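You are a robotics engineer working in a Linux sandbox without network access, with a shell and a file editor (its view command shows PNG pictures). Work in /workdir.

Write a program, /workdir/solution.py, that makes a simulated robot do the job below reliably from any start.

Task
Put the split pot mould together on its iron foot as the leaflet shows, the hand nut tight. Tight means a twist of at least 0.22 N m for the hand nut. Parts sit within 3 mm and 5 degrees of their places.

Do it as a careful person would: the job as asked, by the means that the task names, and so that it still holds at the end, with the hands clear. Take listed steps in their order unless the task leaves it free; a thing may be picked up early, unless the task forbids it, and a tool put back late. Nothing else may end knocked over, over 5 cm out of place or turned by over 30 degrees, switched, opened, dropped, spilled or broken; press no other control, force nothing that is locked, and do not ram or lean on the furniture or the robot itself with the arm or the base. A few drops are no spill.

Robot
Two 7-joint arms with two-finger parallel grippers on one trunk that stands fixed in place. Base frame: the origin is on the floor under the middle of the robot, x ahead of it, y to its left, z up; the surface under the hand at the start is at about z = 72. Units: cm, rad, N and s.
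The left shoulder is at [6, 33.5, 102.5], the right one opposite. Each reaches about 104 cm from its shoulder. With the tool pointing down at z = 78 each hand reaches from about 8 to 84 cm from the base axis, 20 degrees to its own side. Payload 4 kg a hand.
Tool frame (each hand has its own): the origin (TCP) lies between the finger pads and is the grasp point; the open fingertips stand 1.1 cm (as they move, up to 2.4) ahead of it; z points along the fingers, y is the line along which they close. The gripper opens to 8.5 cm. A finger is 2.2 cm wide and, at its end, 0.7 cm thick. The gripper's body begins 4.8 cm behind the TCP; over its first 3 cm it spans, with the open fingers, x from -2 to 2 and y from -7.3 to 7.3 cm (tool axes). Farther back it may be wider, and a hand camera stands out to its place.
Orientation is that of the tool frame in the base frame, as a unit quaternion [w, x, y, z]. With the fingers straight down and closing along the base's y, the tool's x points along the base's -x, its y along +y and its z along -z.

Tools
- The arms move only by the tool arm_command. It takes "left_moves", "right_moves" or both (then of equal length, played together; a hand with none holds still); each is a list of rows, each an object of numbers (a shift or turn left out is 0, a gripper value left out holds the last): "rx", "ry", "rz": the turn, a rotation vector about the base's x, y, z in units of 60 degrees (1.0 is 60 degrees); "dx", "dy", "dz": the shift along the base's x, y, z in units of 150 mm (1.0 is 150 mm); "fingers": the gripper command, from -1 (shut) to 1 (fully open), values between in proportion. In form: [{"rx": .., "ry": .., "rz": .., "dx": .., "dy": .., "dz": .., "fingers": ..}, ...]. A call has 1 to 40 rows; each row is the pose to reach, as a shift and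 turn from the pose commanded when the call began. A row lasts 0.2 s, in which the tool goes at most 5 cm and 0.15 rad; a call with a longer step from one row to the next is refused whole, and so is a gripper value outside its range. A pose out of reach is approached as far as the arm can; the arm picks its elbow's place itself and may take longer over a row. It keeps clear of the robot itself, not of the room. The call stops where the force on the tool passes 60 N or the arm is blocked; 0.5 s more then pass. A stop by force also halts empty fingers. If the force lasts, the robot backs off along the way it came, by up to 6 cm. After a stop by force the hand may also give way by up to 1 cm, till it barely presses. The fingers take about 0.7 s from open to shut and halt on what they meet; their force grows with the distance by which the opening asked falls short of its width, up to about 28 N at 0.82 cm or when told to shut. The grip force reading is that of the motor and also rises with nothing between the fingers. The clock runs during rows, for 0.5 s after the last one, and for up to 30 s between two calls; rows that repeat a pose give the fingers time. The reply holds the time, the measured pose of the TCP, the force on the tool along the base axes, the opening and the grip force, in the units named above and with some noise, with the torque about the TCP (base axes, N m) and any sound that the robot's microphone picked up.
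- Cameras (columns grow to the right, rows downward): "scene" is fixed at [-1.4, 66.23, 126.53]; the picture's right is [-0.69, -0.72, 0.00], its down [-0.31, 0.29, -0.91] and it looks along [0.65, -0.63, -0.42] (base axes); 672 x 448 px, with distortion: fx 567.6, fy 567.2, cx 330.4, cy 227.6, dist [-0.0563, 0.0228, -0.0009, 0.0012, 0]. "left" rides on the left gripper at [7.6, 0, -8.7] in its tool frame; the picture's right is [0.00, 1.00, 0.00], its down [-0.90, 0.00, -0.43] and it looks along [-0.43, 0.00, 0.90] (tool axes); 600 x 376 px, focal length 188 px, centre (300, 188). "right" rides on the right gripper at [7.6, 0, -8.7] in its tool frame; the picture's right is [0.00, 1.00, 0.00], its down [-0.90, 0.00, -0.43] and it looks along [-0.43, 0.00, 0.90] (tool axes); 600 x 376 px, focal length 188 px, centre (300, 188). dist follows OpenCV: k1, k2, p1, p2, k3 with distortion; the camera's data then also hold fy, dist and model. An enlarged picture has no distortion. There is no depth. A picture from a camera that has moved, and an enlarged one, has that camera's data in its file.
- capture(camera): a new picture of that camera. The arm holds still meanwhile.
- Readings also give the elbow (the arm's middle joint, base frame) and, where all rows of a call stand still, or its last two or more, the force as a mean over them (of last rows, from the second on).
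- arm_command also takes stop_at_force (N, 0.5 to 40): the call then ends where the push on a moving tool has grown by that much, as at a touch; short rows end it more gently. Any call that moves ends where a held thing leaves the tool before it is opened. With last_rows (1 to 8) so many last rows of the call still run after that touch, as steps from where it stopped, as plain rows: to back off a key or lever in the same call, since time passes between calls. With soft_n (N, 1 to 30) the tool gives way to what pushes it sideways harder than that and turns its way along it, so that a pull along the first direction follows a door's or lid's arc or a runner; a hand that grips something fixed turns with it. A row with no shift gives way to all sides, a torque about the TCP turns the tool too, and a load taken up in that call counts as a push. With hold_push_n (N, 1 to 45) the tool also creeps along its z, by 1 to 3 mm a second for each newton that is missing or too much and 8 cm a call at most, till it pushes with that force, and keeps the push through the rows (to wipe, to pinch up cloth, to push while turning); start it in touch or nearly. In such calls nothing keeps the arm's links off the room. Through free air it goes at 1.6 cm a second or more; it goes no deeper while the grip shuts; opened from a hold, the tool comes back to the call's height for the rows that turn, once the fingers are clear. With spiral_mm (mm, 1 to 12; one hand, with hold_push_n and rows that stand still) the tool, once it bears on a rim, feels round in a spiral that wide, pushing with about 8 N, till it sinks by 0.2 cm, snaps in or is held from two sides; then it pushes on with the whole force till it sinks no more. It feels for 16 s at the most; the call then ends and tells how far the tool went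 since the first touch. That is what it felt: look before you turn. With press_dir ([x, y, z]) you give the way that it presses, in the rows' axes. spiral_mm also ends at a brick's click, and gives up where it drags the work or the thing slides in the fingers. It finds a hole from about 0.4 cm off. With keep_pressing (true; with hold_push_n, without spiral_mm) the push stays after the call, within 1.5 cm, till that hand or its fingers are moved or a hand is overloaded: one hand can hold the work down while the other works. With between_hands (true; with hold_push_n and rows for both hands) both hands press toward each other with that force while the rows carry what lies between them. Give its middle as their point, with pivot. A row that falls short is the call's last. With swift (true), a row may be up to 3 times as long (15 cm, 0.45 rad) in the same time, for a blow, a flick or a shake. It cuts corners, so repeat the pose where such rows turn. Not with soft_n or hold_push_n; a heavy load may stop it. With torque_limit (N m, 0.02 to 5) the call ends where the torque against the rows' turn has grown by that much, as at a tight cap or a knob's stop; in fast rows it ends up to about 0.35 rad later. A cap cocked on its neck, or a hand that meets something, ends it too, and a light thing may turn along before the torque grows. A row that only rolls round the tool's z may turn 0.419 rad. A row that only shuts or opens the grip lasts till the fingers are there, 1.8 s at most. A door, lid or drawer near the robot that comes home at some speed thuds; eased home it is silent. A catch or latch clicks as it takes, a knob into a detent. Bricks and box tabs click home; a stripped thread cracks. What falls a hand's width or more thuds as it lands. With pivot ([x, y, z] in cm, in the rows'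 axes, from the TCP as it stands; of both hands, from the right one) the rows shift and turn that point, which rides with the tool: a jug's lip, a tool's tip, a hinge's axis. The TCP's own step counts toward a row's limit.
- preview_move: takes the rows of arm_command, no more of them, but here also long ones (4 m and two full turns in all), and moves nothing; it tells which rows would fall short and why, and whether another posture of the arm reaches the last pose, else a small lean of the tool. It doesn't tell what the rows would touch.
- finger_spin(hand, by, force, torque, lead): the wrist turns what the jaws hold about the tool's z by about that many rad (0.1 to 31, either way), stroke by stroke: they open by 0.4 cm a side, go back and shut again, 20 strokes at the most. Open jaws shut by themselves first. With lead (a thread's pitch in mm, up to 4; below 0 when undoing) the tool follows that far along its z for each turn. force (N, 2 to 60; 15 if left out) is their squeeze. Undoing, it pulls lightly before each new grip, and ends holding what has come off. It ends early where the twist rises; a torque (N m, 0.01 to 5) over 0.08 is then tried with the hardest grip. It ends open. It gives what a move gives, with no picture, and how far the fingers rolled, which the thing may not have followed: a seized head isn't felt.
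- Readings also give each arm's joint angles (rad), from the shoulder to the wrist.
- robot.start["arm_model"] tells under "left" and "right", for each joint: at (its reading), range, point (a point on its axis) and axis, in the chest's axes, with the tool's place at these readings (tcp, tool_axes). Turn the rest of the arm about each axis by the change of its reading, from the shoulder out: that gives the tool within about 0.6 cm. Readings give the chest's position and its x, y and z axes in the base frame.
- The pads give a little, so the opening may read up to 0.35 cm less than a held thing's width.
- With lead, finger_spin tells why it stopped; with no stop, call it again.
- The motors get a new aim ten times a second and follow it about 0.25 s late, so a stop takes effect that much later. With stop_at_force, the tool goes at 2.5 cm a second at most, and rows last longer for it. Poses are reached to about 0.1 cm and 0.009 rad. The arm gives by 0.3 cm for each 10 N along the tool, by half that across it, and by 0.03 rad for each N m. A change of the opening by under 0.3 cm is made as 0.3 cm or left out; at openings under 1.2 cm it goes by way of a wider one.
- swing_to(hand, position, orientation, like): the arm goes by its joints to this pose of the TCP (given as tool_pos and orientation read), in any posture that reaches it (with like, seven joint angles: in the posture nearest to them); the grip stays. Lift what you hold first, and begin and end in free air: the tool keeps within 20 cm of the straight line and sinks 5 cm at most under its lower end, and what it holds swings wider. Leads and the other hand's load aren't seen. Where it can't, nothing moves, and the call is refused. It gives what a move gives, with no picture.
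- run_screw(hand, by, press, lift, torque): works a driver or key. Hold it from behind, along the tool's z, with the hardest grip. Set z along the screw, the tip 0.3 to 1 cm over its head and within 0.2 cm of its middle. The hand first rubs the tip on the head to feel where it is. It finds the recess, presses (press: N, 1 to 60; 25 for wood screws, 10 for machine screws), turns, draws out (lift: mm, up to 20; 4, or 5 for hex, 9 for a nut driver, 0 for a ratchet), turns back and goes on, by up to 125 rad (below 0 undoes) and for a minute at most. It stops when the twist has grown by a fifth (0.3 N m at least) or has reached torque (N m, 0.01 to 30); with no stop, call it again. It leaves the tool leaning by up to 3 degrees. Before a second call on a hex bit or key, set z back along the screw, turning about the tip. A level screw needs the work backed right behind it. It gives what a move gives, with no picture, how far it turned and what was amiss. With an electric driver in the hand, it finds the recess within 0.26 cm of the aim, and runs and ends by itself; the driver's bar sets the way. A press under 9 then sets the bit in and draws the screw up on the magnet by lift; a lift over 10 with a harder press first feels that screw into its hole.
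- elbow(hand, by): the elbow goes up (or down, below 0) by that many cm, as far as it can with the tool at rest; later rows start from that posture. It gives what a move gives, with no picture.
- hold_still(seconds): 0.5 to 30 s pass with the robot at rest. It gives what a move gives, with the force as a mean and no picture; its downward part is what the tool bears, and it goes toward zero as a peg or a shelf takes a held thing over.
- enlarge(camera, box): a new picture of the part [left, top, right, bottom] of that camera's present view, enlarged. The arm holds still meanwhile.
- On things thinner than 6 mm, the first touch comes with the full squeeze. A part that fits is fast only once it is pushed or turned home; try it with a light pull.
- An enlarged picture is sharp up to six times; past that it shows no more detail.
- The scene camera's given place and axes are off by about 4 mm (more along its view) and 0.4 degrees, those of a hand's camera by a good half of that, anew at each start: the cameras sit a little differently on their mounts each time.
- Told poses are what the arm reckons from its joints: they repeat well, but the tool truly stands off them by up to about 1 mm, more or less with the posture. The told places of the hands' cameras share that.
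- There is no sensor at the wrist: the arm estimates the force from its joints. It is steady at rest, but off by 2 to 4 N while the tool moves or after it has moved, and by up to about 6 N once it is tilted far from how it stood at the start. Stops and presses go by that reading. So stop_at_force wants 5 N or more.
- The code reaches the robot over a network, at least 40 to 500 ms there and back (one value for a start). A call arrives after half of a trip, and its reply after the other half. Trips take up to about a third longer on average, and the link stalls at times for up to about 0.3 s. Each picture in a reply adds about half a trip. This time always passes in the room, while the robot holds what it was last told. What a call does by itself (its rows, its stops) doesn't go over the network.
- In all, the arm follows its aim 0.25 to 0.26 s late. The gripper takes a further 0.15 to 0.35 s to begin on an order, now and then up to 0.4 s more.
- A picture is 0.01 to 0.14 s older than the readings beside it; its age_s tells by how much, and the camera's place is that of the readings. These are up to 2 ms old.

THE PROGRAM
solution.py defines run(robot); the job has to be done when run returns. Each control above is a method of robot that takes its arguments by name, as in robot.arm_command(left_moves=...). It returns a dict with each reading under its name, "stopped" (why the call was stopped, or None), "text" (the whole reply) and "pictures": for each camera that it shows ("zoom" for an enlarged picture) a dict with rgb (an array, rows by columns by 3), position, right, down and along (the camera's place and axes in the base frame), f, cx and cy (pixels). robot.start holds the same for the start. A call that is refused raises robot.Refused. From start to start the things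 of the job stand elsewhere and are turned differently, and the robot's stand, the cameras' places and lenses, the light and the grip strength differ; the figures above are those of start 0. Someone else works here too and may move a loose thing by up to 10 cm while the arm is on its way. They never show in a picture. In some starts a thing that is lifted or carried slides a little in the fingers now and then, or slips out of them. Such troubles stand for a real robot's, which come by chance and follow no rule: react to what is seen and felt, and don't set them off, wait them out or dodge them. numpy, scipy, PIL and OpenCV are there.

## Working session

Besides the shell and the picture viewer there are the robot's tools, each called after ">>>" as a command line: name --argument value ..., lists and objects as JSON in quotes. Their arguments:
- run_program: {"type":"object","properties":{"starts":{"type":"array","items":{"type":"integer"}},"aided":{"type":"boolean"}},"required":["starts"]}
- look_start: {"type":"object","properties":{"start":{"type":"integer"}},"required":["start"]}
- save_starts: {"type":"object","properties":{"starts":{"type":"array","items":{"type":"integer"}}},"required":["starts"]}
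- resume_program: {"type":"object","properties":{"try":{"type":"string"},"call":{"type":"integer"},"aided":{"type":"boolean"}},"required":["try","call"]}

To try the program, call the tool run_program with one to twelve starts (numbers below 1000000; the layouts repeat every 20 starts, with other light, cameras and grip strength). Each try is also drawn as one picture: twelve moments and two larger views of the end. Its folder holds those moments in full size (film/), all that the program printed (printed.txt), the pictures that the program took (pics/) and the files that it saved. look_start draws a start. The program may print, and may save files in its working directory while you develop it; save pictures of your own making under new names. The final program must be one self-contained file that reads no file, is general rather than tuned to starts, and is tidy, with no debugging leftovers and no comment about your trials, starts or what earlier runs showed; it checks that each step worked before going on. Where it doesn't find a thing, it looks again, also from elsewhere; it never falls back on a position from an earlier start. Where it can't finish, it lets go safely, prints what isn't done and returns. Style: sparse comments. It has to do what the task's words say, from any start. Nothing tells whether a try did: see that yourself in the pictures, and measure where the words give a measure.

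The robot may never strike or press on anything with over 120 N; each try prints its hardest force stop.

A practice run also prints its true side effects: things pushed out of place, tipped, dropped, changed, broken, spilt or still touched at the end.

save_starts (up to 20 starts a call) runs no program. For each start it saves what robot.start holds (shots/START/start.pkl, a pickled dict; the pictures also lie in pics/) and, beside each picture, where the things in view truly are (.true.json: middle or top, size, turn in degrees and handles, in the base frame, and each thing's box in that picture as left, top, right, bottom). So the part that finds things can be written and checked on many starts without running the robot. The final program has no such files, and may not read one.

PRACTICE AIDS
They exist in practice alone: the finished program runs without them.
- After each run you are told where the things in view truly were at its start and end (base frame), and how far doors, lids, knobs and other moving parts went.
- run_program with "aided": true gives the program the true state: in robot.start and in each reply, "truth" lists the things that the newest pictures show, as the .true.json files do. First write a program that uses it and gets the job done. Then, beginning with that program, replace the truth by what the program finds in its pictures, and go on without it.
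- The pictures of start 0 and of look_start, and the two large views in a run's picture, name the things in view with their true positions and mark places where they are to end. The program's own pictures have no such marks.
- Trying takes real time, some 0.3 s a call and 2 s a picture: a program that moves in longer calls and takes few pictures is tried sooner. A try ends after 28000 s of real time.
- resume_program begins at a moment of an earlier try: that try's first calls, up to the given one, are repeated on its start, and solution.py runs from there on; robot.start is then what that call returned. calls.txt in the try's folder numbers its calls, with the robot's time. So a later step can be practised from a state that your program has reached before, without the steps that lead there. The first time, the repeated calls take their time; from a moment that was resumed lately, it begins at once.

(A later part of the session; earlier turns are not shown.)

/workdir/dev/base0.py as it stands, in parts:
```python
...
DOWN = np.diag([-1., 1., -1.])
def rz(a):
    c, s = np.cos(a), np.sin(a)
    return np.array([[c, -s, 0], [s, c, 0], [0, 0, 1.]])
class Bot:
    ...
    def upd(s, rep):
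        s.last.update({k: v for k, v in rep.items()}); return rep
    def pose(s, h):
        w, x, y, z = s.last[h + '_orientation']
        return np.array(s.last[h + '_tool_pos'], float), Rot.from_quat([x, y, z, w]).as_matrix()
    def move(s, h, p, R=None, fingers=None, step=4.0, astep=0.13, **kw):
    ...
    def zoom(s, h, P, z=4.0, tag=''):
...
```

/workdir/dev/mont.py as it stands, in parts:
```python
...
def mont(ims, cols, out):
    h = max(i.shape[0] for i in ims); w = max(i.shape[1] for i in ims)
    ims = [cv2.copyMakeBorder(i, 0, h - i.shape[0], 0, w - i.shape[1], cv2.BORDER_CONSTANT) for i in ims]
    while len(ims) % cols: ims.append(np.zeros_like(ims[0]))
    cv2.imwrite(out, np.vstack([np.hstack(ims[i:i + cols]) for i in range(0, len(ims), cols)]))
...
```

View /tmp/r1.png

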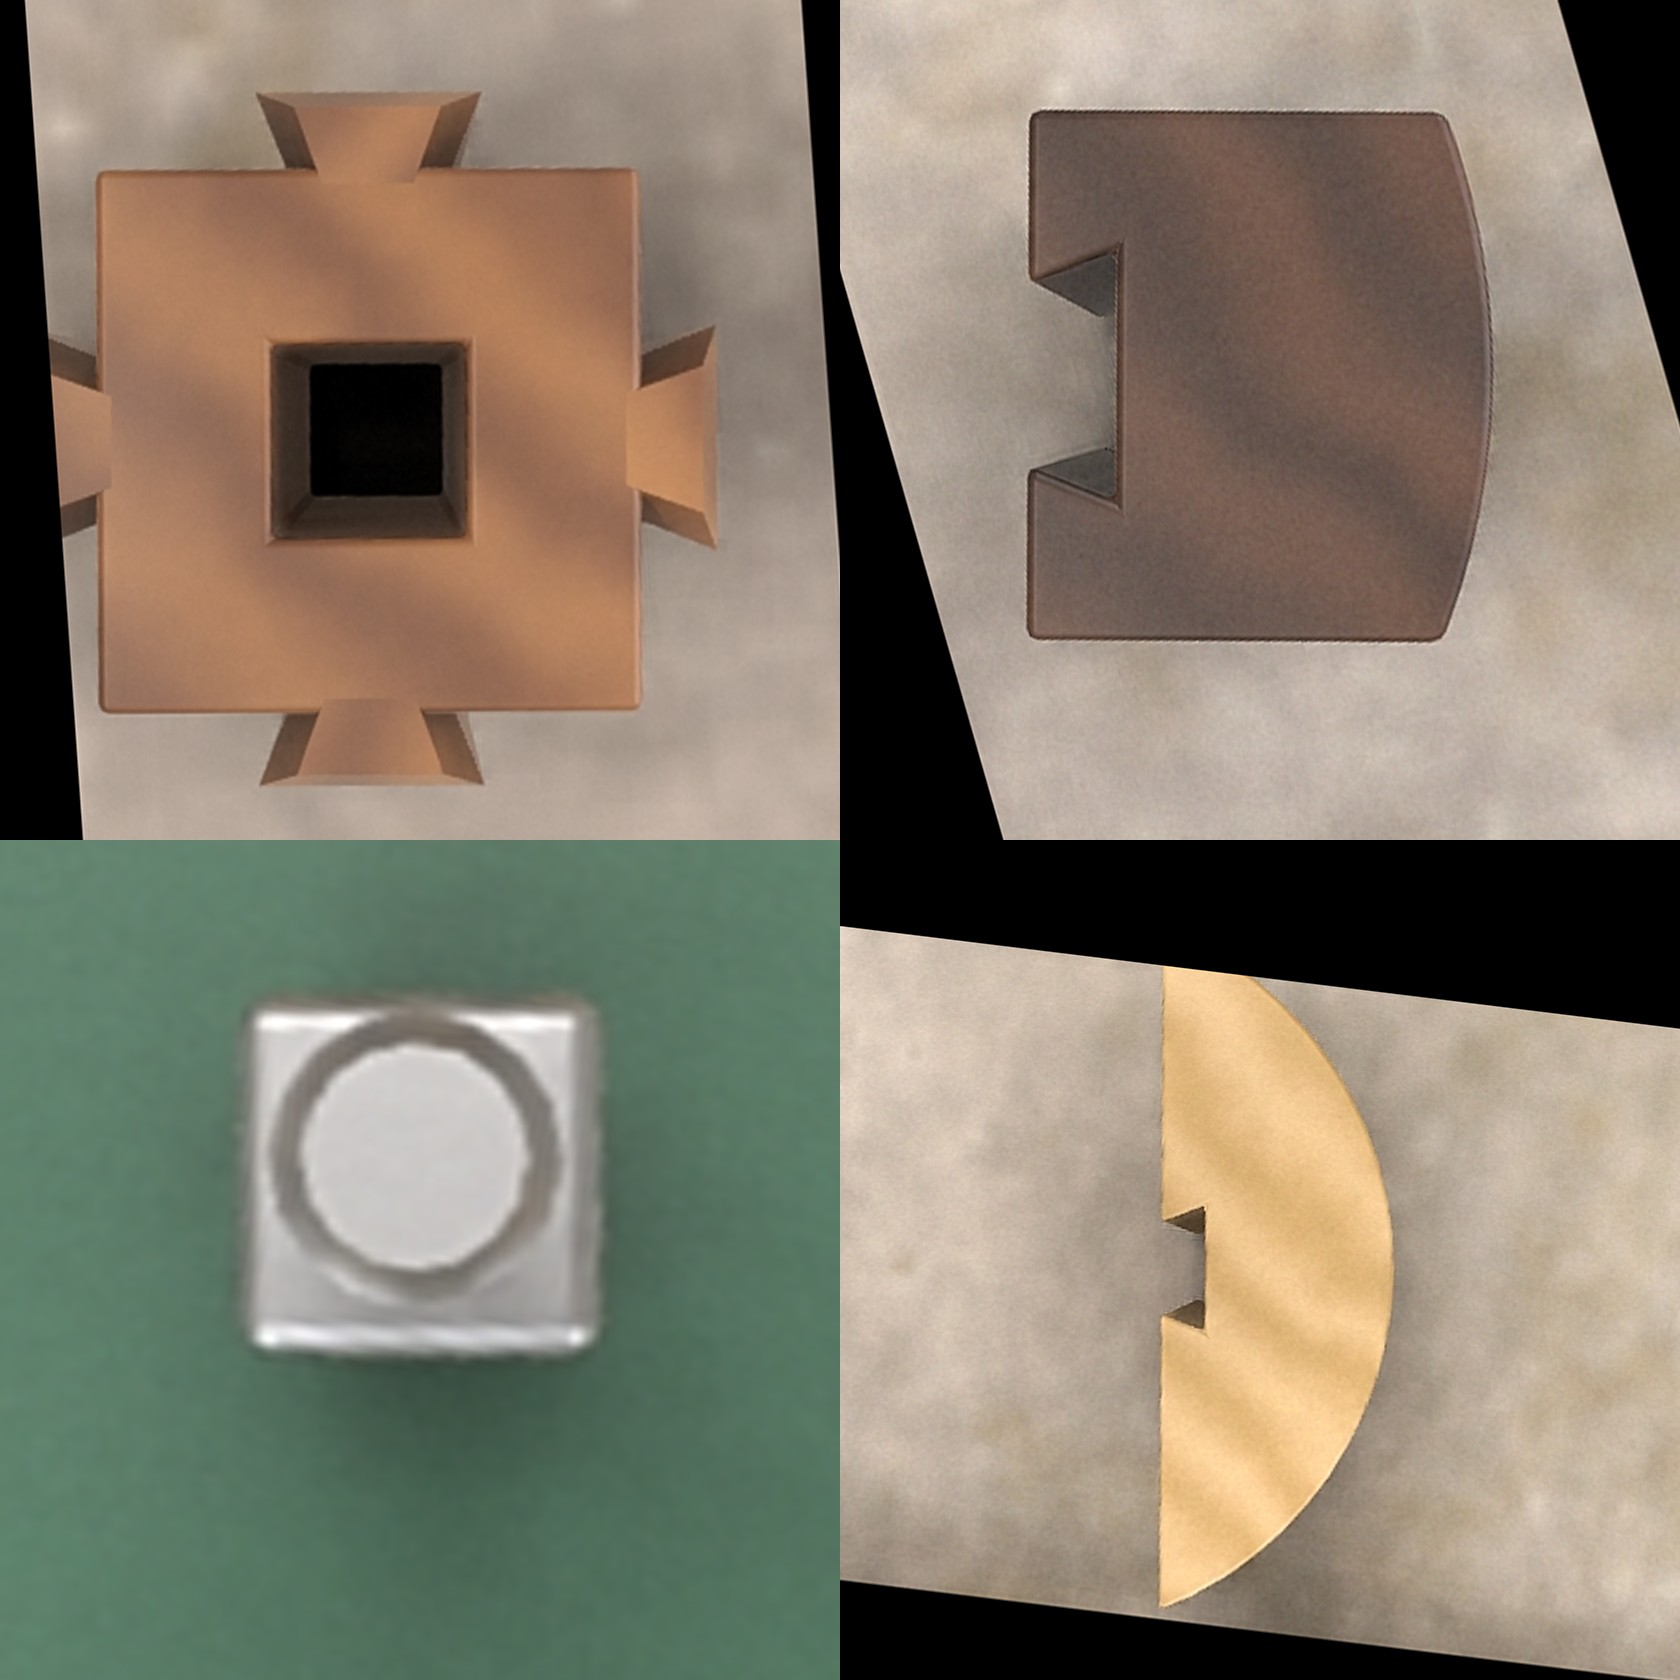

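```bash
cd /workdir/dev && cat > e2.py <<'EOF'
def run(robot):
    b = Bot(robot)
    S = robot.start['pictures']['scene']
    def sz(P, z):
        q = np.array([S['right'], S['down'], S['along']]) @ (np.array(P) - S['position'])
        u, v = S['cx'] + S['f'] * q[0] / q[2], S['cy'] + S['f'] * q[1] / q[2]
        w, h = 336 / z, 224 / z
        u = np.clip(u, w, 672 - w); v = np.clip(v, h, 448 - h)
        pic = robot.enlarge(camera='scene', box=[float(u - w), float(v - h), float(u + w), float(v + h)])['pictures']['zoom']
        b.log.append(dict(pic=pic, pose=b.pose('left'), width=b.last['left_width']))
    P = np.array([45, 14, 95.])
    d = P - S['position']; az = np.arctan2(d[1], d[0]); print(az)
    b.move('right', [35, -40, 110], DOWN)
    b.move('left', P, rz(az + np.pi / 2) @ DOWN)
    sz(P + [0, 0, 11], 1.5)
    b.move('left', P, rz(az + np.pi) @ DOWN)
    for w in (8.5, 5.8, 4.0, 3.2, 0):
        r = b.upd(robot.arm_command(left_moves=[dict(fingers=w / 4.25 - 1)]))
        print(w, r['left_width'], r['time'], r['left_tool_pos'])
        sz(P + [0, 0, 3], 4)
    r = b.upd(robot.arm_command(left_moves=[dict(fingers=1)]))
    sz(P + [0, 0, 11], 1.5)
    print(r)
    print(robot.preview_move(left_moves=[dict(dx=1), dict(dx=3), dict(rz=3), dict(rz=6)]))
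    print(robot.preview_move(left_moves=[dict(dx=1)]))
    b.move('left', [35, 40, 110], DOWN)
    T = robot.start['truth']
    sz(T[7]['centre'], 6); sz(T[6]['centre'], 6); sz(T[0]['centre'], 6); sz(T[1]['centre'], 6); sz([66,20,84], 1.7)
    pickle.dump(b.log, open('log.pkl', 'wb'))
EOF
cat base0.py e2.py > ../solution.py
```

```text
(no output)
```

>>> run_program --starts '[4]' --aided true

```text
start 4: the program ran to its end; ended at 22 s after 24 calls; force stops 0; side effects: none; picture: runs/004_start4/film.png
truly, at the start (base frame, cm): iron mould foot middle [45.5, -2.5, 77.8], turned -12.0 degrees; dovetailed core middle [32.4, -6.7, 75.5], turned 30.0 degrees; wide mould cheek middle [49.0, 15.8, 75.5], turned 112.0 degrees; wide mould cheek middle [35.4, 36.4, 75.5], turned -42.0 degrees; narrow mould cheek middle [33.5, -15.1, 75.5], turned 8.0 degrees; narrow mould cheek middle [34.0, 1.0, 75.5], turned -33.0 degrees; clamp plate middle [35.2, 14.6, 72.8], turned 106.0 degrees; hand nut middle [58.6, 26.4, 72.8], turned -72.0 degrees; trigger of the sprayer middle [61.2, -35.1, 89.1], turned to -0.0 degrees (shut 0.0, open 20.0); spray head of the water sprayer middle [60.8, -37.3, 83.1], turned -100.0 degrees; water sprayer middle [60.5, -39.0, 79.8], turned -100.0 degrees; small bristle brush middle [62.0, -25.0, 73.7], turned 105.0 degrees; blank plywood tag middle [43.0, 39.0, 72.1], turned -90.0 degrees; leaflet middle [75.3, 21.0, 85.3], turned -89.0 degrees
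truly, at the end (base frame, cm): iron mould foot middle [45.5, -2.5, 77.8], turned -12.0 degrees; dovetailed core middle [32.4, -6.7, 75.5], turned 30.0 degrees; wide mould cheek middle [49.0, 15.8, 75.5], turned 112.0 degrees; wide mould cheek middle [35.4, 36.4, 75.5], turned -42.0 degrees; narrow mould cheek middle [33.5, -15.1, 75.5], turned 8.0 degrees; narrow mould cheek middle [34.0, 1.0, 75.5], turned -33.0 degrees; clamp plate middle [35.2, 14.6, 72.8], turned 106.0 degrees; hand nut middle [58.6, 26.4, 72.8], turned -72.0 degrees; spray head of the water sprayer middle [60.8, -37.3, 83.1], turned -100.0 degrees; trigger of the sprayer middle [61.2, -35.1, 89.1], turned to -0.0 degrees (shut 0.0, open 20.0); rubber stamp middle [39.0, 54.0, 75.9], turned 90.0 degrees; blank plywood tag middle [43.0, 39.0, 72.1], turned -90.0 degrees; water sprayer middle [60.5, -39.0, 79.8], turned -100.0 degrees
truly, parts that move: trigger of the sprayer turns from 0 (shut) to 20 (open) degrees: -0 at the start, -0 to -0 on the way, -0 at the end
': [-0.98, 0.17, 0.0], 'pivot': [61.1, -35.5, 91.6], 'now': -0.0, 'shut_open': [0.0, 20.0]}, {'name': 'sanding block', 'centre': [67.0, -9.0, 73.5], 'size': [11.0, 6.2, 3.0], 'yaw': 80.0, 'tilt': 0, 'foot_top_z': [72.0, 75.0]}, {'name': 'water sprayer', 'centre': [60.5, -39.0, 79.8], 'size': [6.4, 6.4, 15.6], 'yaw': -100.0, 'tilt': 0, 'foot_top_z': [72.0, 87.6]}], 'pictures': {}}
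{'stopped': None, 'text': 'every row is in reach', 'every row is in reach': '', 'truth': [{'name': 'iron mould foot', 'centre': [45.5, -2.5, 77.8], 'size': [12.0, 12.0, 11.6], 'yaw': -12.0, 'tilt': 0, 'foot_top_z': [72.0, 83.6]}, {'name': 'dovetailed core', 'centre': [32.4, -6.7, 75.5], 'size': [4.8, 4.8, 7.0], 'yaw': 30.0, 'tilt': 0, 'foot_top_z': [72.0, 79.0]}, {'name': 'wide mould cheek', 'centre': [49.0, 15.8, 75.5], 'size': [3.2, 9.3, 7.0], 'yaw': 112.0, 'tilt': 0, 'foot_top_z': [72.0, 79.0]}, {'name': 'wide mould cheek', 'centre': [35.4, 36.4, 75.5], 'size': [3.2, 9.3, 7.0], 'yaw': -42.0, 'tilt': 0, 'foot_top_z': [72.0, 79.0]}, {'name': 'narrow mould cheek', 'centre': [33.5, -15.1, 75.5], 'size': [3.2, 3.6, 7.0], 'yaw': 8.0, 'tilt': 0, 'foot_top_z': [72.0, 79.0]}, {'name': 'narrow mould cheek', 'centre': [34.0, 1.0, 75.5], 'size': [3.2, 3.6, 7.0], 'yaw': -33.0, 'tilt': 0, 'foot_top_z': [72.0, 79.0]}, {'name': 'clamp plate', 'centre': [35.2, 14.6, 72.8], 'size': [7.2, 7.2, 1.7], 'yaw': 106.0, 'tilt': 0, 'foot_top_z': [72.0, 73.7]}, {'name': 'hand nut', 'centre': [58.6, 26.4, 72.8], 'size': [3.4, 3.4, 1.7], 'yaw': -72.0, 'tilt': 0, 'foot_top_z': [72.0, 73.7]}, {'name': 'spray head of the water sprayer', 'centre': [60.8, -37.3, 83.1], 'size': [9.0, 3.6, 20.6], 'yaw': -100.0, 'tilt': 0, 'foot_top_z': [72.8, 93.4]}, {'name': 'leaflet', 'centre': [75.3, 21.0, 85.3], 'size': [42.0, 19.3, 26.5], 'yaw': -89.0, 'tilt': 0, 'foot_top_z': [72.0, 98.5]}, {'name': 'blank plywood tag', 'centre': [43.0, 39.0, 72.1], 'size': [10.0, 5.6, 0.2], 'yaw': -90.0, 'tilt': 0, 'foot_top_z': [72.0, 72.2]}, {'name': 'trigger of the sprayer', 'centre': [61.2, -35.1, 89.1], 'handles': [[61.3, -34.4, 88.6]], 'moves': 'turns', 'axis': [-0.98, 0.17, 0.0], 'pivot': [61.1, -35.5, 91.6], 'now': -0.0, 'shut_open':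 [0.0, 20.0]}, {'name': 'sanding block', 'centre': [67.0, -9.0, 73.5], 'size': [11.0, 6.2, 3.0], 'yaw': 80.0, 'tilt': 0, 'foot_top_z': [72.0, 75.0]}, {'name': 'water sprayer', 'centre': [60.5, -39.0, 79.8], 'size': [6.4, 6.4, 15.6], 'yaw': -100.0, 'tilt': 0, 'foot_top_z': [72.0, 87.6]}], 'pictures': {}}
```

```bash
cd /workdir; cut -c1-900 runs/004_start4/printed.txt; cat > /tmp/r.py <<'EOF'
import pickle, numpy as np, cv2, sys
sys.path.insert(0,'dev'); from mont import mont
L = pickle.load(open('runs/004_start4/log.pkl','rb'))
def rect(e, ax, x0,x1,z0,z1, s):
    pic=e['pic']; p,R=e['pose']
    X, Z = np.meshgrid(np.arange(x0,x1,1/s), np.arange(z0,z1,1/s))
    P = p+X[...,None]*R[:,ax]+Z[...,None]*R[:,2]-pic['position']
    d = P@pic['along']
    u = pic['cx']+pic['f']*(P@pic['right'])/d; v = pic['cy']+pic['f']*(P@pic['down'])/d
    im = cv2.remap(pic['rgb'][...,::-1].copy(), u.astype('f4')-.5, v.astype('f4')-.5, cv2.INTER_CUBIC)
    im = (255*(im/255.)**.6).astype('u1')
    st = 1 if s>30 else 2
    for x in range(int(x0),int(x1)+1,st): cv2.line(im,(int((x-x0)*s),0),(int((x-x0)*s),9999),(0,0,255) if x==0 else (255,200,0),1)
    for z in range(int(z0),int(z1)+1,st): cv2.line(im,(0,int((z-z0)*s)),(9999,int((z-z0)*s)),(0,0,255) if z==0 else (255,200,0),1)
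    return im
mont([rect(L[i],1,-7,7,-7,3,45) for i in (1,2,3,5)],2,'/tmp/r1.png')
mont([rect(L[0],0,-12,14,-28,4,20),rect(L[6],1,-12,12,-28,4,20)],2,'/tmp/r2.png')
mont([L[i]['pic']['rgb'][...,::-1] for i in (7,8,9,11)],2,'/tmp/r3.png')
EOF
python3 /tmp/r.py
```

```text
-1.0315789898402024
8.5 8.51 8.5 [45.01, 13.98, 95.02]
5.8 5.84 9.8 [45.0, 13.98, 95.01]
4.0 4.03 11.1 [45.0, 13.98, 95.01]
3.2 3.23 12.5 [45.01, 13.98, 95.01]
0 0.0 13.8 [45.0, 13.98, 95.01]
{'stopped': None, 'text': "time: 15.5\nleft_tool_pos: [45.0, 13.98, 95.01]\nleft_orientation: [-0.001, 0.869, -0.495, 0.0]\nleft_contact_force: [-0.9, 1.3, 0.1]\nleft_mean force: [-0.84, 1.24, 0.13]\nleft_moment: [-0.22, -0.03, 0.14]\nleft_width: 8.51\nleft_finger_force: 0.1\nleft_joint angles: [0.386, 0.393, -0.093, 1.693, 0.042, 1.058, 0.545]\nleft_elbow: [21.1, 27.51, 141.41]\nright_tool_pos: [34.97, -40.03, 109.98]\nright_orientation: [0.0, 0.001, 1.0, 0.0]\nright_contact_force: [0.8, -0.4, 1.5]\nright_mean force: [0.77, -0.37, 1.45]\nright_moment: [0.23, 0.1, 0.01]\nright_width: 8.51\nright_finger_force: 0.0\nright_joint angles: [-1.648, 0.288, -1.733, 1.693, 0.284, 1.499, 3.026]\nright_elbow: [3.91, -44.22, 142.99]\nleft joints allow a turn about the tool's z of: [3.491, -4.712]\nchest position: [-0.01, -0.02, 102.48]\nchest axes: [[1.0, 0.0, 0.0], [0.0, 1.0, 0.0], [0.0, 0.0, 1.0]]
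{'stopped': None, 'text': 'left hand would fall short: row 2, 3, 4 (row 2: joint 4 at its end (1 is at the shoulder); short by 16.8 cm and 0.0 rad; another posture of the arm reaches the last pose)', 'left hand would fall short': 'row 2, 3, 4 (row 2: joint 4 at its end (1 is at the shoulder); short by 16.8 cm and 0.0 rad; another posture of the arm reaches the last pose)', 'truth': [{'name': 'iron mould foot', 'centre': [45.5, -2.5, 77.8], 'size': [12.0, 12.0, 11.6], 'yaw': -12.0, 'tilt': 0, 'foot_top_z': [72.0, 83.6]}, {'name': 'dovetailed core', 'centre': [32.4, -6.7, 75.5], 'size': [4.8, 4.8, 7.0], 'yaw': 30.0, 'tilt': 0, 'foot_top_z': [72.0, 79.0]}, {'name': 'wide mould cheek', 'centre': [49.0, 15.8, 75.5], 'size': [3.2, 9.3, 7.0], 'yaw': 112.0, 'tilt': 0, 'foot_top_z': [72.0, 79.0]}, {'name': 'wide mould cheek', 'centre': [35.4, 36.4, 75.5], 'size': [3.2, 9.3, 7.0], 'yaw': -42.0, 't
{'stopped': None, 'text': 'every row is in reach', 'every row is in reach': '', 'truth': [{'name': 'iron mould foot', 'centre': [45.5, -2.5, 77.8], 'size': [12.0, 12.0, 11.6], 'yaw': -12.0, 'tilt': 0, 'foot_top_z': [72.0, 83.6]}, {'name': 'dovetailed core', 'centre': [32.4, -6.7, 75.5], 'size': [4.8, 4.8, 7.0], 'yaw': 30.0, 'tilt': 0, 'foot_top_z': [72.0, 79.0]}, {'name': 'wide mould cheek', 'centre': [49.0, 15.8, 75.5], 'size': [3.2, 9.3, 7.0], 'yaw': 112.0, 'tilt': 0, 'foot_top_z': [72.0, 79.0]}, {'name': 'wide mould cheek', 'centre': [35.4, 36.4, 75.5], 'size': [3.2, 9.3, 7.0], 'yaw': -42.0, 'tilt': 0, 'foot_top_z': [72.0, 79.0]}, {'name': 'narrow mould cheek', 'centre': [33.5, -15.1, 75.5], 'size': [3.2, 3.6, 7.0], 'yaw': 8.0, 'tilt': 0, 'foot_top_z': [72.0, 79.0]}, {'name': 'narrow mould cheek', 'centre': [34.0, 1.0, 75.5], 'size': [3.2, 3.6, 7.0], 'yaw': -33.0, 'tilt': 0, 'foot_top
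```

View /tmp/r1.png

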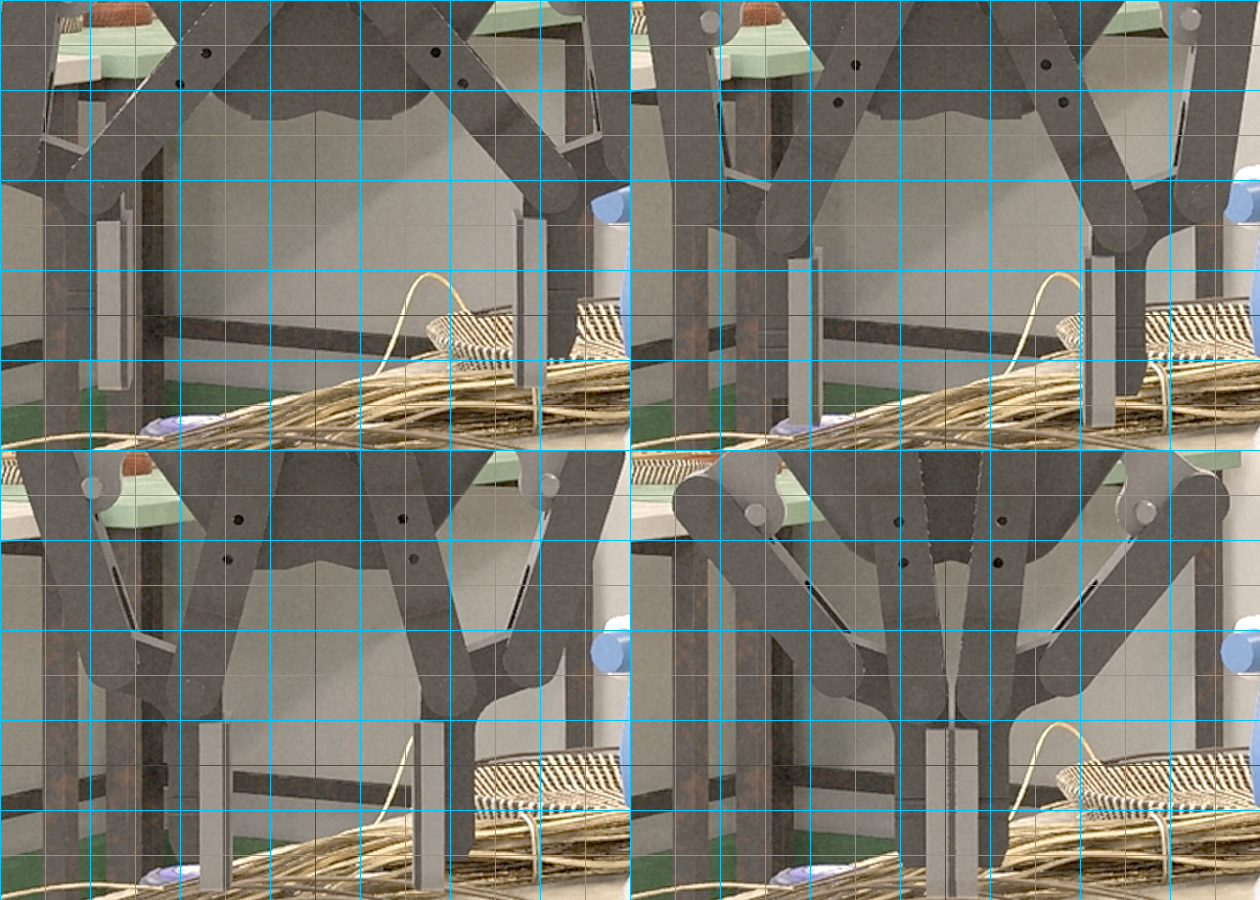

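View /tmp/r2.png

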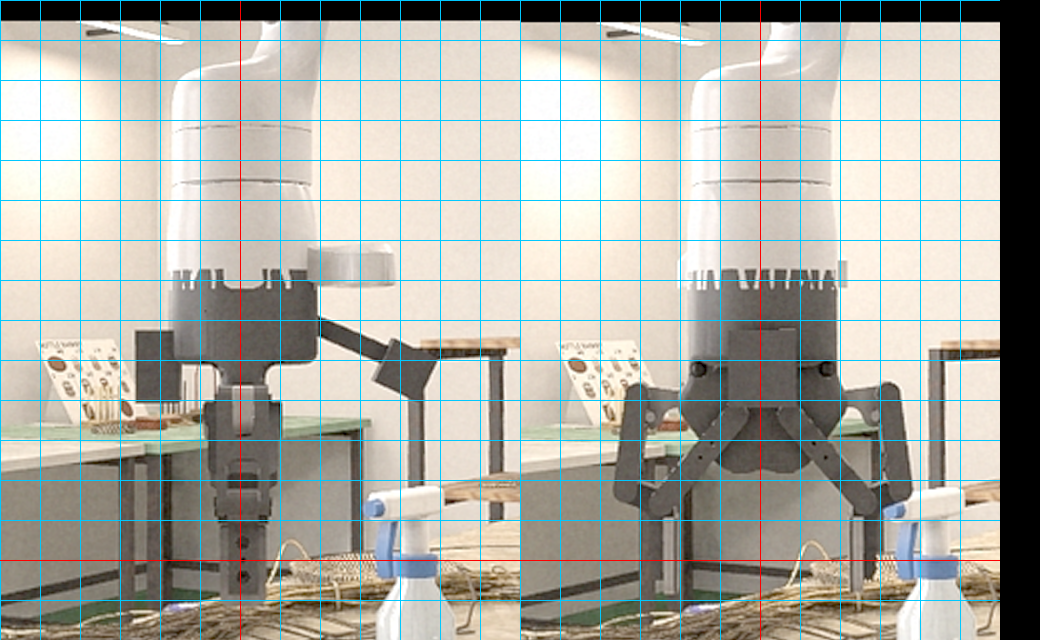

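View /tmp/r3.png

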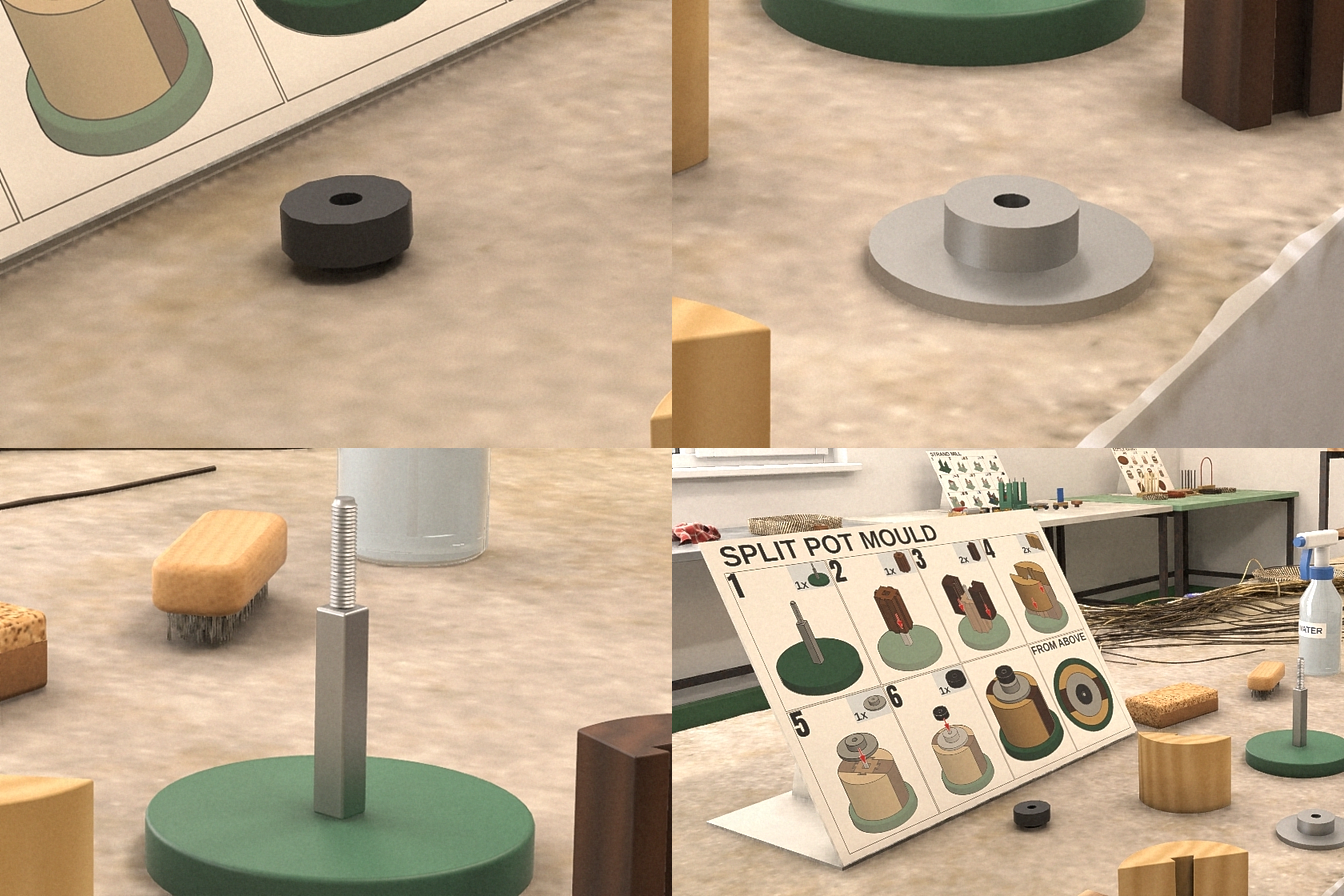

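```bash
cd /workdir/dev && cat > e3.py <<'EOF'
def run(robot):
    b = Bot(robot)
    T = robot.start['truth']
    out = dict(truth=T, survey=[], cal=[], start={k: v for k, v in robot.start.items() if k != 'pictures'}, pics={k: {a: c for a, c in v.items() if a != 'rgb'} for k, v in robot.start['pictures'].items()})
    def shot(h, box):
        rep = robot.enlarge(camera=h, box=box)
        for t in rep['truth']:
            if not any(t['name'] == u['name'] and t['centre'] == u['centre'] for u in T): T.append(t)
        return dict(pic=rep['pictures']['zoom'], hand=h, pose=b.pose(h) if h != 'scene' else None, width=8.5)
    for h, P in (('left', [46, 28, 104]), ('right', [46, -20, 104]), ('left', [58, 12, 104]), ('left', None), ('right', [58, -6, 104]), ('right', None)):
        if P is None:
            b.move(h, [32, 40 if h == 'left' else -40, 106], rz(.5 if h == 'left' else -.5) @ DOWN); continue
        b.move(h, P, DOWN)
        out['survey'].append(shot(h, [108, 0, 492, 240.64]))
    out['scene'] = shot('scene', [0, 0, 672, 448])
    foot = np.array(T[0]['centre']); assert T[0]['name'].startswith('iron')
    h = 'left' if foot[1] > -3 else 'right'; sg = 1 if h == 'left' else -1
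    b.move(h, [foot[0] - 5, foot[1], 102], DOWN)
    for yaw, off, z, tilt in ((0, 7.6, 102, 0), (0, 0, 92, 0), (90, 7.6, 90, 0), (180, 7.6, 90, 0), (180, 2, 92, 20), (180, 7.6, 102, 0)):
        R = rz(sg * np.radians(yaw)) @ DOWN @ Rot.from_rotvec([0, np.radians(tilt), 0]).as_matrix()
        P = foot - off * (rz(sg * np.radians(yaw)) @ DOWN)[:, 0]; P[2] = z
        b.move(h, P, R)
        b.move(h, P, R)
        print(P, b.last[h + '_tool_pos'], b.last[h + '_joint angles'])
        b.zoom(h, foot - [0, 0, 2], 2.6 if z < 100 else 3.6)
        b.log[-1]['width'] = 8.5
    out['cal'] = b.log
    pickle.dump(out, open('log.pkl', 'wb'))
EOF
cat base0.py e3.py > ../solution.py
```

```text
(no output)
```

>>> run_program --starts '[20,21,22,23]' --aided true

```text
start 20: the program ran to its end; ended at 35 s after 30 calls; force stops 0; side effects: none; picture: runs/005_start20/film.png
truly, at the start (base frame, cm): iron mould foot middle [45.7, 2.6, 77.8], turned 6.0 degrees; dovetailed core middle [59.7, -8.6, 75.5], turned -58.0 degrees; wide mould cheek middle [67.4, -3.5, 75.5], turned -5.0 degrees; wide mould cheek middle [58.6, 4.4, 75.5], turned 174.0 degrees; narrow mould cheek middle [66.5, 6.9, 75.5], turned -104.0 degrees; narrow mould cheek middle [52.6, -20.2, 75.5], turned -167.0 degrees; clamp plate middle [62.4, 16.2, 72.8], turned -11.0 degrees; hand nut middle [47.6, 23.3, 72.8], turned 43.0 degrees; blank plywood tag middle [53.0, 34.0, 72.1], turned -90.0 degrees; trigger of the sprayer middle [71.2, -40.1, 89.1], turned to -0.0 degrees (shut 0.0, open 20.0); spray head of the water sprayer middle [70.8, -42.3, 83.1], turned -100.0 degrees
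truly, at the end (base frame, cm): iron mould foot middle [48.3, -5.7, 77.8], turned 4.0 degrees; dovetailed core middle [59.7, -8.6, 75.5], turned -58.0 degrees; wide mould cheek middle [67.4, -3.5, 75.5], turned -5.0 degrees; wide mould cheek middle [58.6, 4.4, 75.5], turned 174.0 degrees; narrow mould cheek middle [66.5, 6.9, 75.5], turned -104.0 degrees; narrow mould cheek middle [52.6, -20.2, 75.5], turned -167.0 degrees; clamp plate middle [62.4, 16.2, 72.8], turned -11.0 degrees; hand nut middle [47.6, 23.3, 72.8], turned 43.0 degrees; spray head of the water sprayer middle [70.8, -42.3, 83.1], turned -100.0 degrees; trigger of the sprayer middle [71.2, -40.1, 89.1], turned to -0.0 degrees (shut 0.0, open 20.0)
truly, parts that move: trigger of the sprayer turns from 0 (shut) to 20 (open) degrees: -0 at the start, -0 to -0 on the way, -0 at the end
[ 53.3   2.6 102. ] [53.3, 2.48, 101.96] [0.304, 0.7, -0.586, 1.035, 0.367, 1.494, 2.342]
[45.7  2.6 92. ] [45.72, 2.62, 91.96] [0.297, 0.648, -0.593, 1.487, 0.377, 1.129, 2.183]
[45.7 10.2 90. ] [45.74, 10.18, 90.04] [0.396, 0.515, -0.183, 1.684, 0.112, 0.953, 0.953]
[38.1  2.6 90. ] [38.07, 2.63, 89.96] [0.902, 0.475, 0.211, 1.754, -0.12, 0.929, -0.639]
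[43.7  2.6 92. ] [43.75, 2.59, 92.05] [1.122, 0.415, 0.382, 1.866, 0.161, 0.646, -0.906]
[ 38.1   2.6 102. ] [38.16, 2.58, 102.01] [0.941, 0.349, 0.262, 1.522, -0.091, 1.29, -0.668]

start 21: the program ran to its end; ended at 42 s after 30 calls; force stops 0; side effects: none; picture: runs/005_start21/film.png
truly, at the start (base frame, cm): iron mould foot middle [44.3, -4.5, 77.8], turned 163.0 degrees; dovetailed core middle [45.5, -16.8, 75.5], turned -97.0 degrees; wide mould cheek middle [58.7, -2.9, 75.5], turned -143.0 degrees; wide mould cheek middle [47.0, 21.4, 75.6], turned 167.0 degrees; narrow mould cheek middle [61.5, -11.6, 75.5], turned 153.0 degrees; narrow mould cheek middle [52.5, -20.7, 75.5], turned -132.0 degrees; clamp plate middle [55.4, 10.0, 72.8], turned 159.0 degrees; hand nut middle [43.0, 11.4, 72.8], turned 28.0 degrees; leaflet middle [77.1, 12.9, 85.3], turned -90.0 degrees; trigger of the sprayer middle [66.2, -45.1, 89.1], turned to -0.0 degrees (shut 0.0, open 20.0); blank plywood tag middle [49.6, 29.9, 72.1], turned -101.0 degrees; spray head of the water sprayer middle [65.8, -47.3, 83.1], turned -100.0 degrees; small bristle brush middle [67.0, -35.0, 73.7], turned 105.0 degrees; sanding block middle [72.0, -19.0, 73.5], turned 80.0 degrees; water sprayer middle [65.5, -49.0, 79.8], turned -100.0 degrees; rubber stamp middle [44.0, 44.0, 75.9], turned 90.0 degrees
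truly, at the end (base frame, cm): iron mould foot middle [44.3, -4.5, 77.8], turned 163.0 degrees; dovetailed core middle [45.5, -16.8, 75.5], turned -97.0 degrees; wide mould cheek middle [58.7, -2.9, 75.5], turned -143.0 degrees; wide mould cheek middle [47.0, 21.4, 75.6], turned 167.0 degrees; narrow mould cheek middle [61.5, -11.6, 75.5], turned 153.0 degrees; narrow mould cheek middle [52.5, -20.7, 75.5], turned -132.0 degrees; clamp plate middle [55.4, 10.0, 72.8], turned 159.0 degrees; hand nut middle [43.0, 11.4, 72.8], turned 28.0 degrees; rubber stamp middle [44.0, 44.0, 75.9], turned 90.0 degrees; blank plywood tag middle [49.6, 29.9, 72.1], turned -101.0 degrees; ink pad middle [48.0, 57.0, 72.8], turned -90.0 degrees
truly, parts that move: trigger of the sprayer turns from 0 (shut) to 20 (open) degrees: -0 at the start, -0 to -0 on the way, -0 at the end
[ 51.9  -4.5 102. ] [51.84, -4.48, 101.99] [0.14, 0.723, -0.887, 1.129, 0.534, 1.511, 2.224]
[44.3 -4.5 92. ] [44.34, -4.51, 92.04] [0.119, 0.684, -0.874, 1.569, 0.559, 1.155, 2.026]
[ 44.3 -12.1  90. ] [44.32, -12.03, 90.05] [0.173, 0.508, -0.471, 1.759, 0.281, 0.934, 0.812]
[36.7 -4.5 90. ] [36.69, -4.47, 90.03] [0.681, 0.431, -0.089, 1.819, 0.047, 0.894, -0.794]
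[42.3 -4.5 92. ] [42.34, -4.44, 92.0] [0.899, 0.358, 0.086, 1.939, 0.384, 0.634, -1.11]
[ 36.7  -4.5 102. ] [36.73, -4.49, 101.95] [0.707, 0.291, -0.051, 1.599, 0.014, 1.25, -0.756]

start 22: the program ran to its end; ended at 39 s after 30 calls; force stops 0; side effects: none; picture: runs/005_start22/film.png
truly, at the start (base frame, cm): iron mould foot middle [47.6, 3.7, 77.8], turned -17.0 degrees; dovetailed core middle [41.3, -11.9, 75.5], turned -20.0 degrees; wide mould cheek middle [50.8, 15.2, 75.5], turned -89.0 degrees; wide mould cheek middle [51.0, 25.6, 75.5], turned 154.0 degrees; narrow mould cheek middle [48.4, -12.2, 75.5], turned -64.0 degrees; narrow mould cheek middle [57.0, -13.2, 75.5], turned 52.0 degrees; clamp plate middle [37.6, 17.4, 72.8], turned 82.0 degrees; hand nut middle [34.5, 37.4, 72.8], turned 41.0 degrees; trigger of the sprayer middle [61.2, -40.1, 89.1], turned to -0.0 degrees (shut 0.0, open 20.0); spray head of the water sprayer middle [60.8, -42.3, 83.1], turned -100.0 degrees; sanding block middle [67.0, -14.0, 73.5], turned 80.0 degrees; small bristle brush middle [62.0, -30.0, 73.7], turned 105.0 degrees; water sprayer middle [60.5, -44.0, 79.8], turned -100.0 degrees; blank plywood tag middle [43.0, 34.0, 72.1], turned -90.0 degrees; leaflet middle [68.8, 17.4, 85.3], turned -88.0 degrees; rubber stamp middle [39.0, 49.0, 75.9], turned 90.0 degrees
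truly, at the end (base frame, cm): iron mould foot middle [47.6, 3.7, 77.8], turned -17.0 degrees; dovetailed core middle [41.3, -11.9, 75.5], turned -20.0 degrees; wide mould cheek middle [50.8, 15.2, 75.5], turned -89.0 degrees; wide mould cheek middle [51.0, 25.6, 75.5], turned 154.0 degrees; narrow mould cheek middle [48.4, -12.2, 75.5], turned -64.0 degrees; narrow mould cheek middle [57.0, -13.2, 75.5], turned 52.0 degrees; clamp plate middle [37.6, 17.4, 72.8], turned 82.0 degrees; hand nut middle [34.5, 37.4, 72.8], turned 41.0 degrees; spray head of the water sprayer middle [60.8, -42.3, 83.1], turned -100.0 degrees; trigger of the sprayer middle [61.2, -40.1, 89.1], turned to -0.0 degrees (shut 0.0, open 20.0); leaflet middle [68.8, 17.4, 85.3], turned -88.0 degrees; water sprayer middle [60.5, -44.0, 79.8], turned -100.0 degrees; blank plywood tag middle [43.0, 34.0, 72.1], turned -90.0 degrees; sanding block middle [67.0, -14.0, 73.5], turned 80.0 degrees; small bristle brush middle [62.0, -30.0, 73.7], turned 105.0 degrees
truly, parts that move: trigger of the sprayer turns from 0 (shut) to 20 (open) degrees: -0 at the start, -0 to -0 on the way, -0 at the end
[ 55.2   3.7 102. ] [55.2, 3.66, 102.1] [0.351, 0.703, -0.422, 0.974, 0.269, 1.511, 2.443]
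[47.6  3.7 92. ] [47.57, 3.62, 91.92] [0.354, 0.63, -0.436, 1.461, 0.283, 1.115, 2.297]
[47.6 11.3 90. ] [47.59, 11.33, 89.95] [0.456, 0.529, -0.031, 1.649, 0.019, 0.969, 1.079]
[40.   3.7 90. ] [39.96, 3.67, 89.99] [0.958, 0.497, 0.365, 1.733, -0.215, 0.951, -0.504]
[45.6  3.7 92. ] [45.57, 3.75, 91.98] [1.166, 0.44, 0.524, 1.859, 0.019, 0.627, -0.733]
[ 40.    3.7 102. ] [39.98, 3.69, 102.03] [1.0, 0.372, 0.422, 1.506, -0.155, 1.302, -0.56]

start 23: the program ran to its end; ended at 36 s after 30 calls; force stops 0; side effects: none; picture: runs/005_start23/film.png
truly, at the start (base frame, cm): iron mould foot middle [54.8, -3.2, 77.8], turned 162.0 degrees; dovetailed core middle [69.7, -19.7, 75.5], turned 161.0 degrees; wide mould cheek middle [68.6, 10.4, 75.5], turned -52.0 degrees; wide mould cheek middle [58.7, 15.5, 75.5], turned -4.0 degrees; narrow mould cheek middle [54.9, -20.2, 75.5], turned -165.0 degrees; narrow mould cheek middle [69.4, -7.9, 75.5], turned 67.0 degrees; clamp plate middle [51.1, 11.9, 72.8], turned -92.0 degrees; hand nut middle [69.7, 23.7, 72.8], turned -169.0 degrees; blank plywood tag middle [58.0, 29.0, 72.1], turned -90.0 degrees; rubber stamp middle [54.0, 44.0, 75.9], turned 90.0 degrees
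truly, at the end (base frame, cm): iron mould foot middle [54.8, -3.2, 77.8], turned 162.0 degrees; dovetailed core middle [69.7, -19.7, 75.5], turned 161.0 degrees; wide mould cheek middle [68.6, 10.4, 75.5], turned -52.0 degrees; wide mould cheek middle [58.7, 15.5, 75.5], turned -4.0 degrees; narrow mould cheek middle [54.9, -20.2, 75.5], turned -165.0 degrees; narrow mould cheek middle [69.4, -7.9, 75.5], turned 67.0 degrees; clamp plate middle [51.1, 11.9, 72.8], turned -92.0 degrees; hand nut middle [69.7, 23.7, 72.8], turned -169.0 degrees; rubber stamp middle [54.0, 44.0, 75.9], turned 90.0 degrees; blank plywood tag middle [58.0, 29.0, 72.1], turned -90.0 degrees; ink pad middle [58.0, 57.0, 72.8], turned -90.0 degrees
[ 62.4  -3.2 102. ] [62.47, -3.31, 101.95] [0.342, 0.934, -0.586, 0.557, 0.469, 1.721, 2.496]
[54.8 -3.2 92. ] [54.86, -3.22, 91.99] [0.246, 0.805, -0.618, 1.199, 0.45, 1.269, 2.302]
[ 54.8 -10.8  90. ] [54.78, -10.73, 90.03] [0.288, 0.677, -0.244, 1.391, 0.176, 1.091, 1.011]
[47.2 -3.2 90. ] [47.16, -3.18, 90.07] [0.71, 0.604, 0.138, 1.506, -0.089, 1.04, -0.546]
[52.8 -3.2 92. ] [52.82, -3.18, 92.0] [0.869, 0.527, 0.278, 1.658, 0.106, 0.693, -0.721]
[ 47.2  -3.2 102. ] [47.18, -3.23, 101.95] [0.723, 0.497, 0.169, 1.288, -0.084, 1.365, -0.559]
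```

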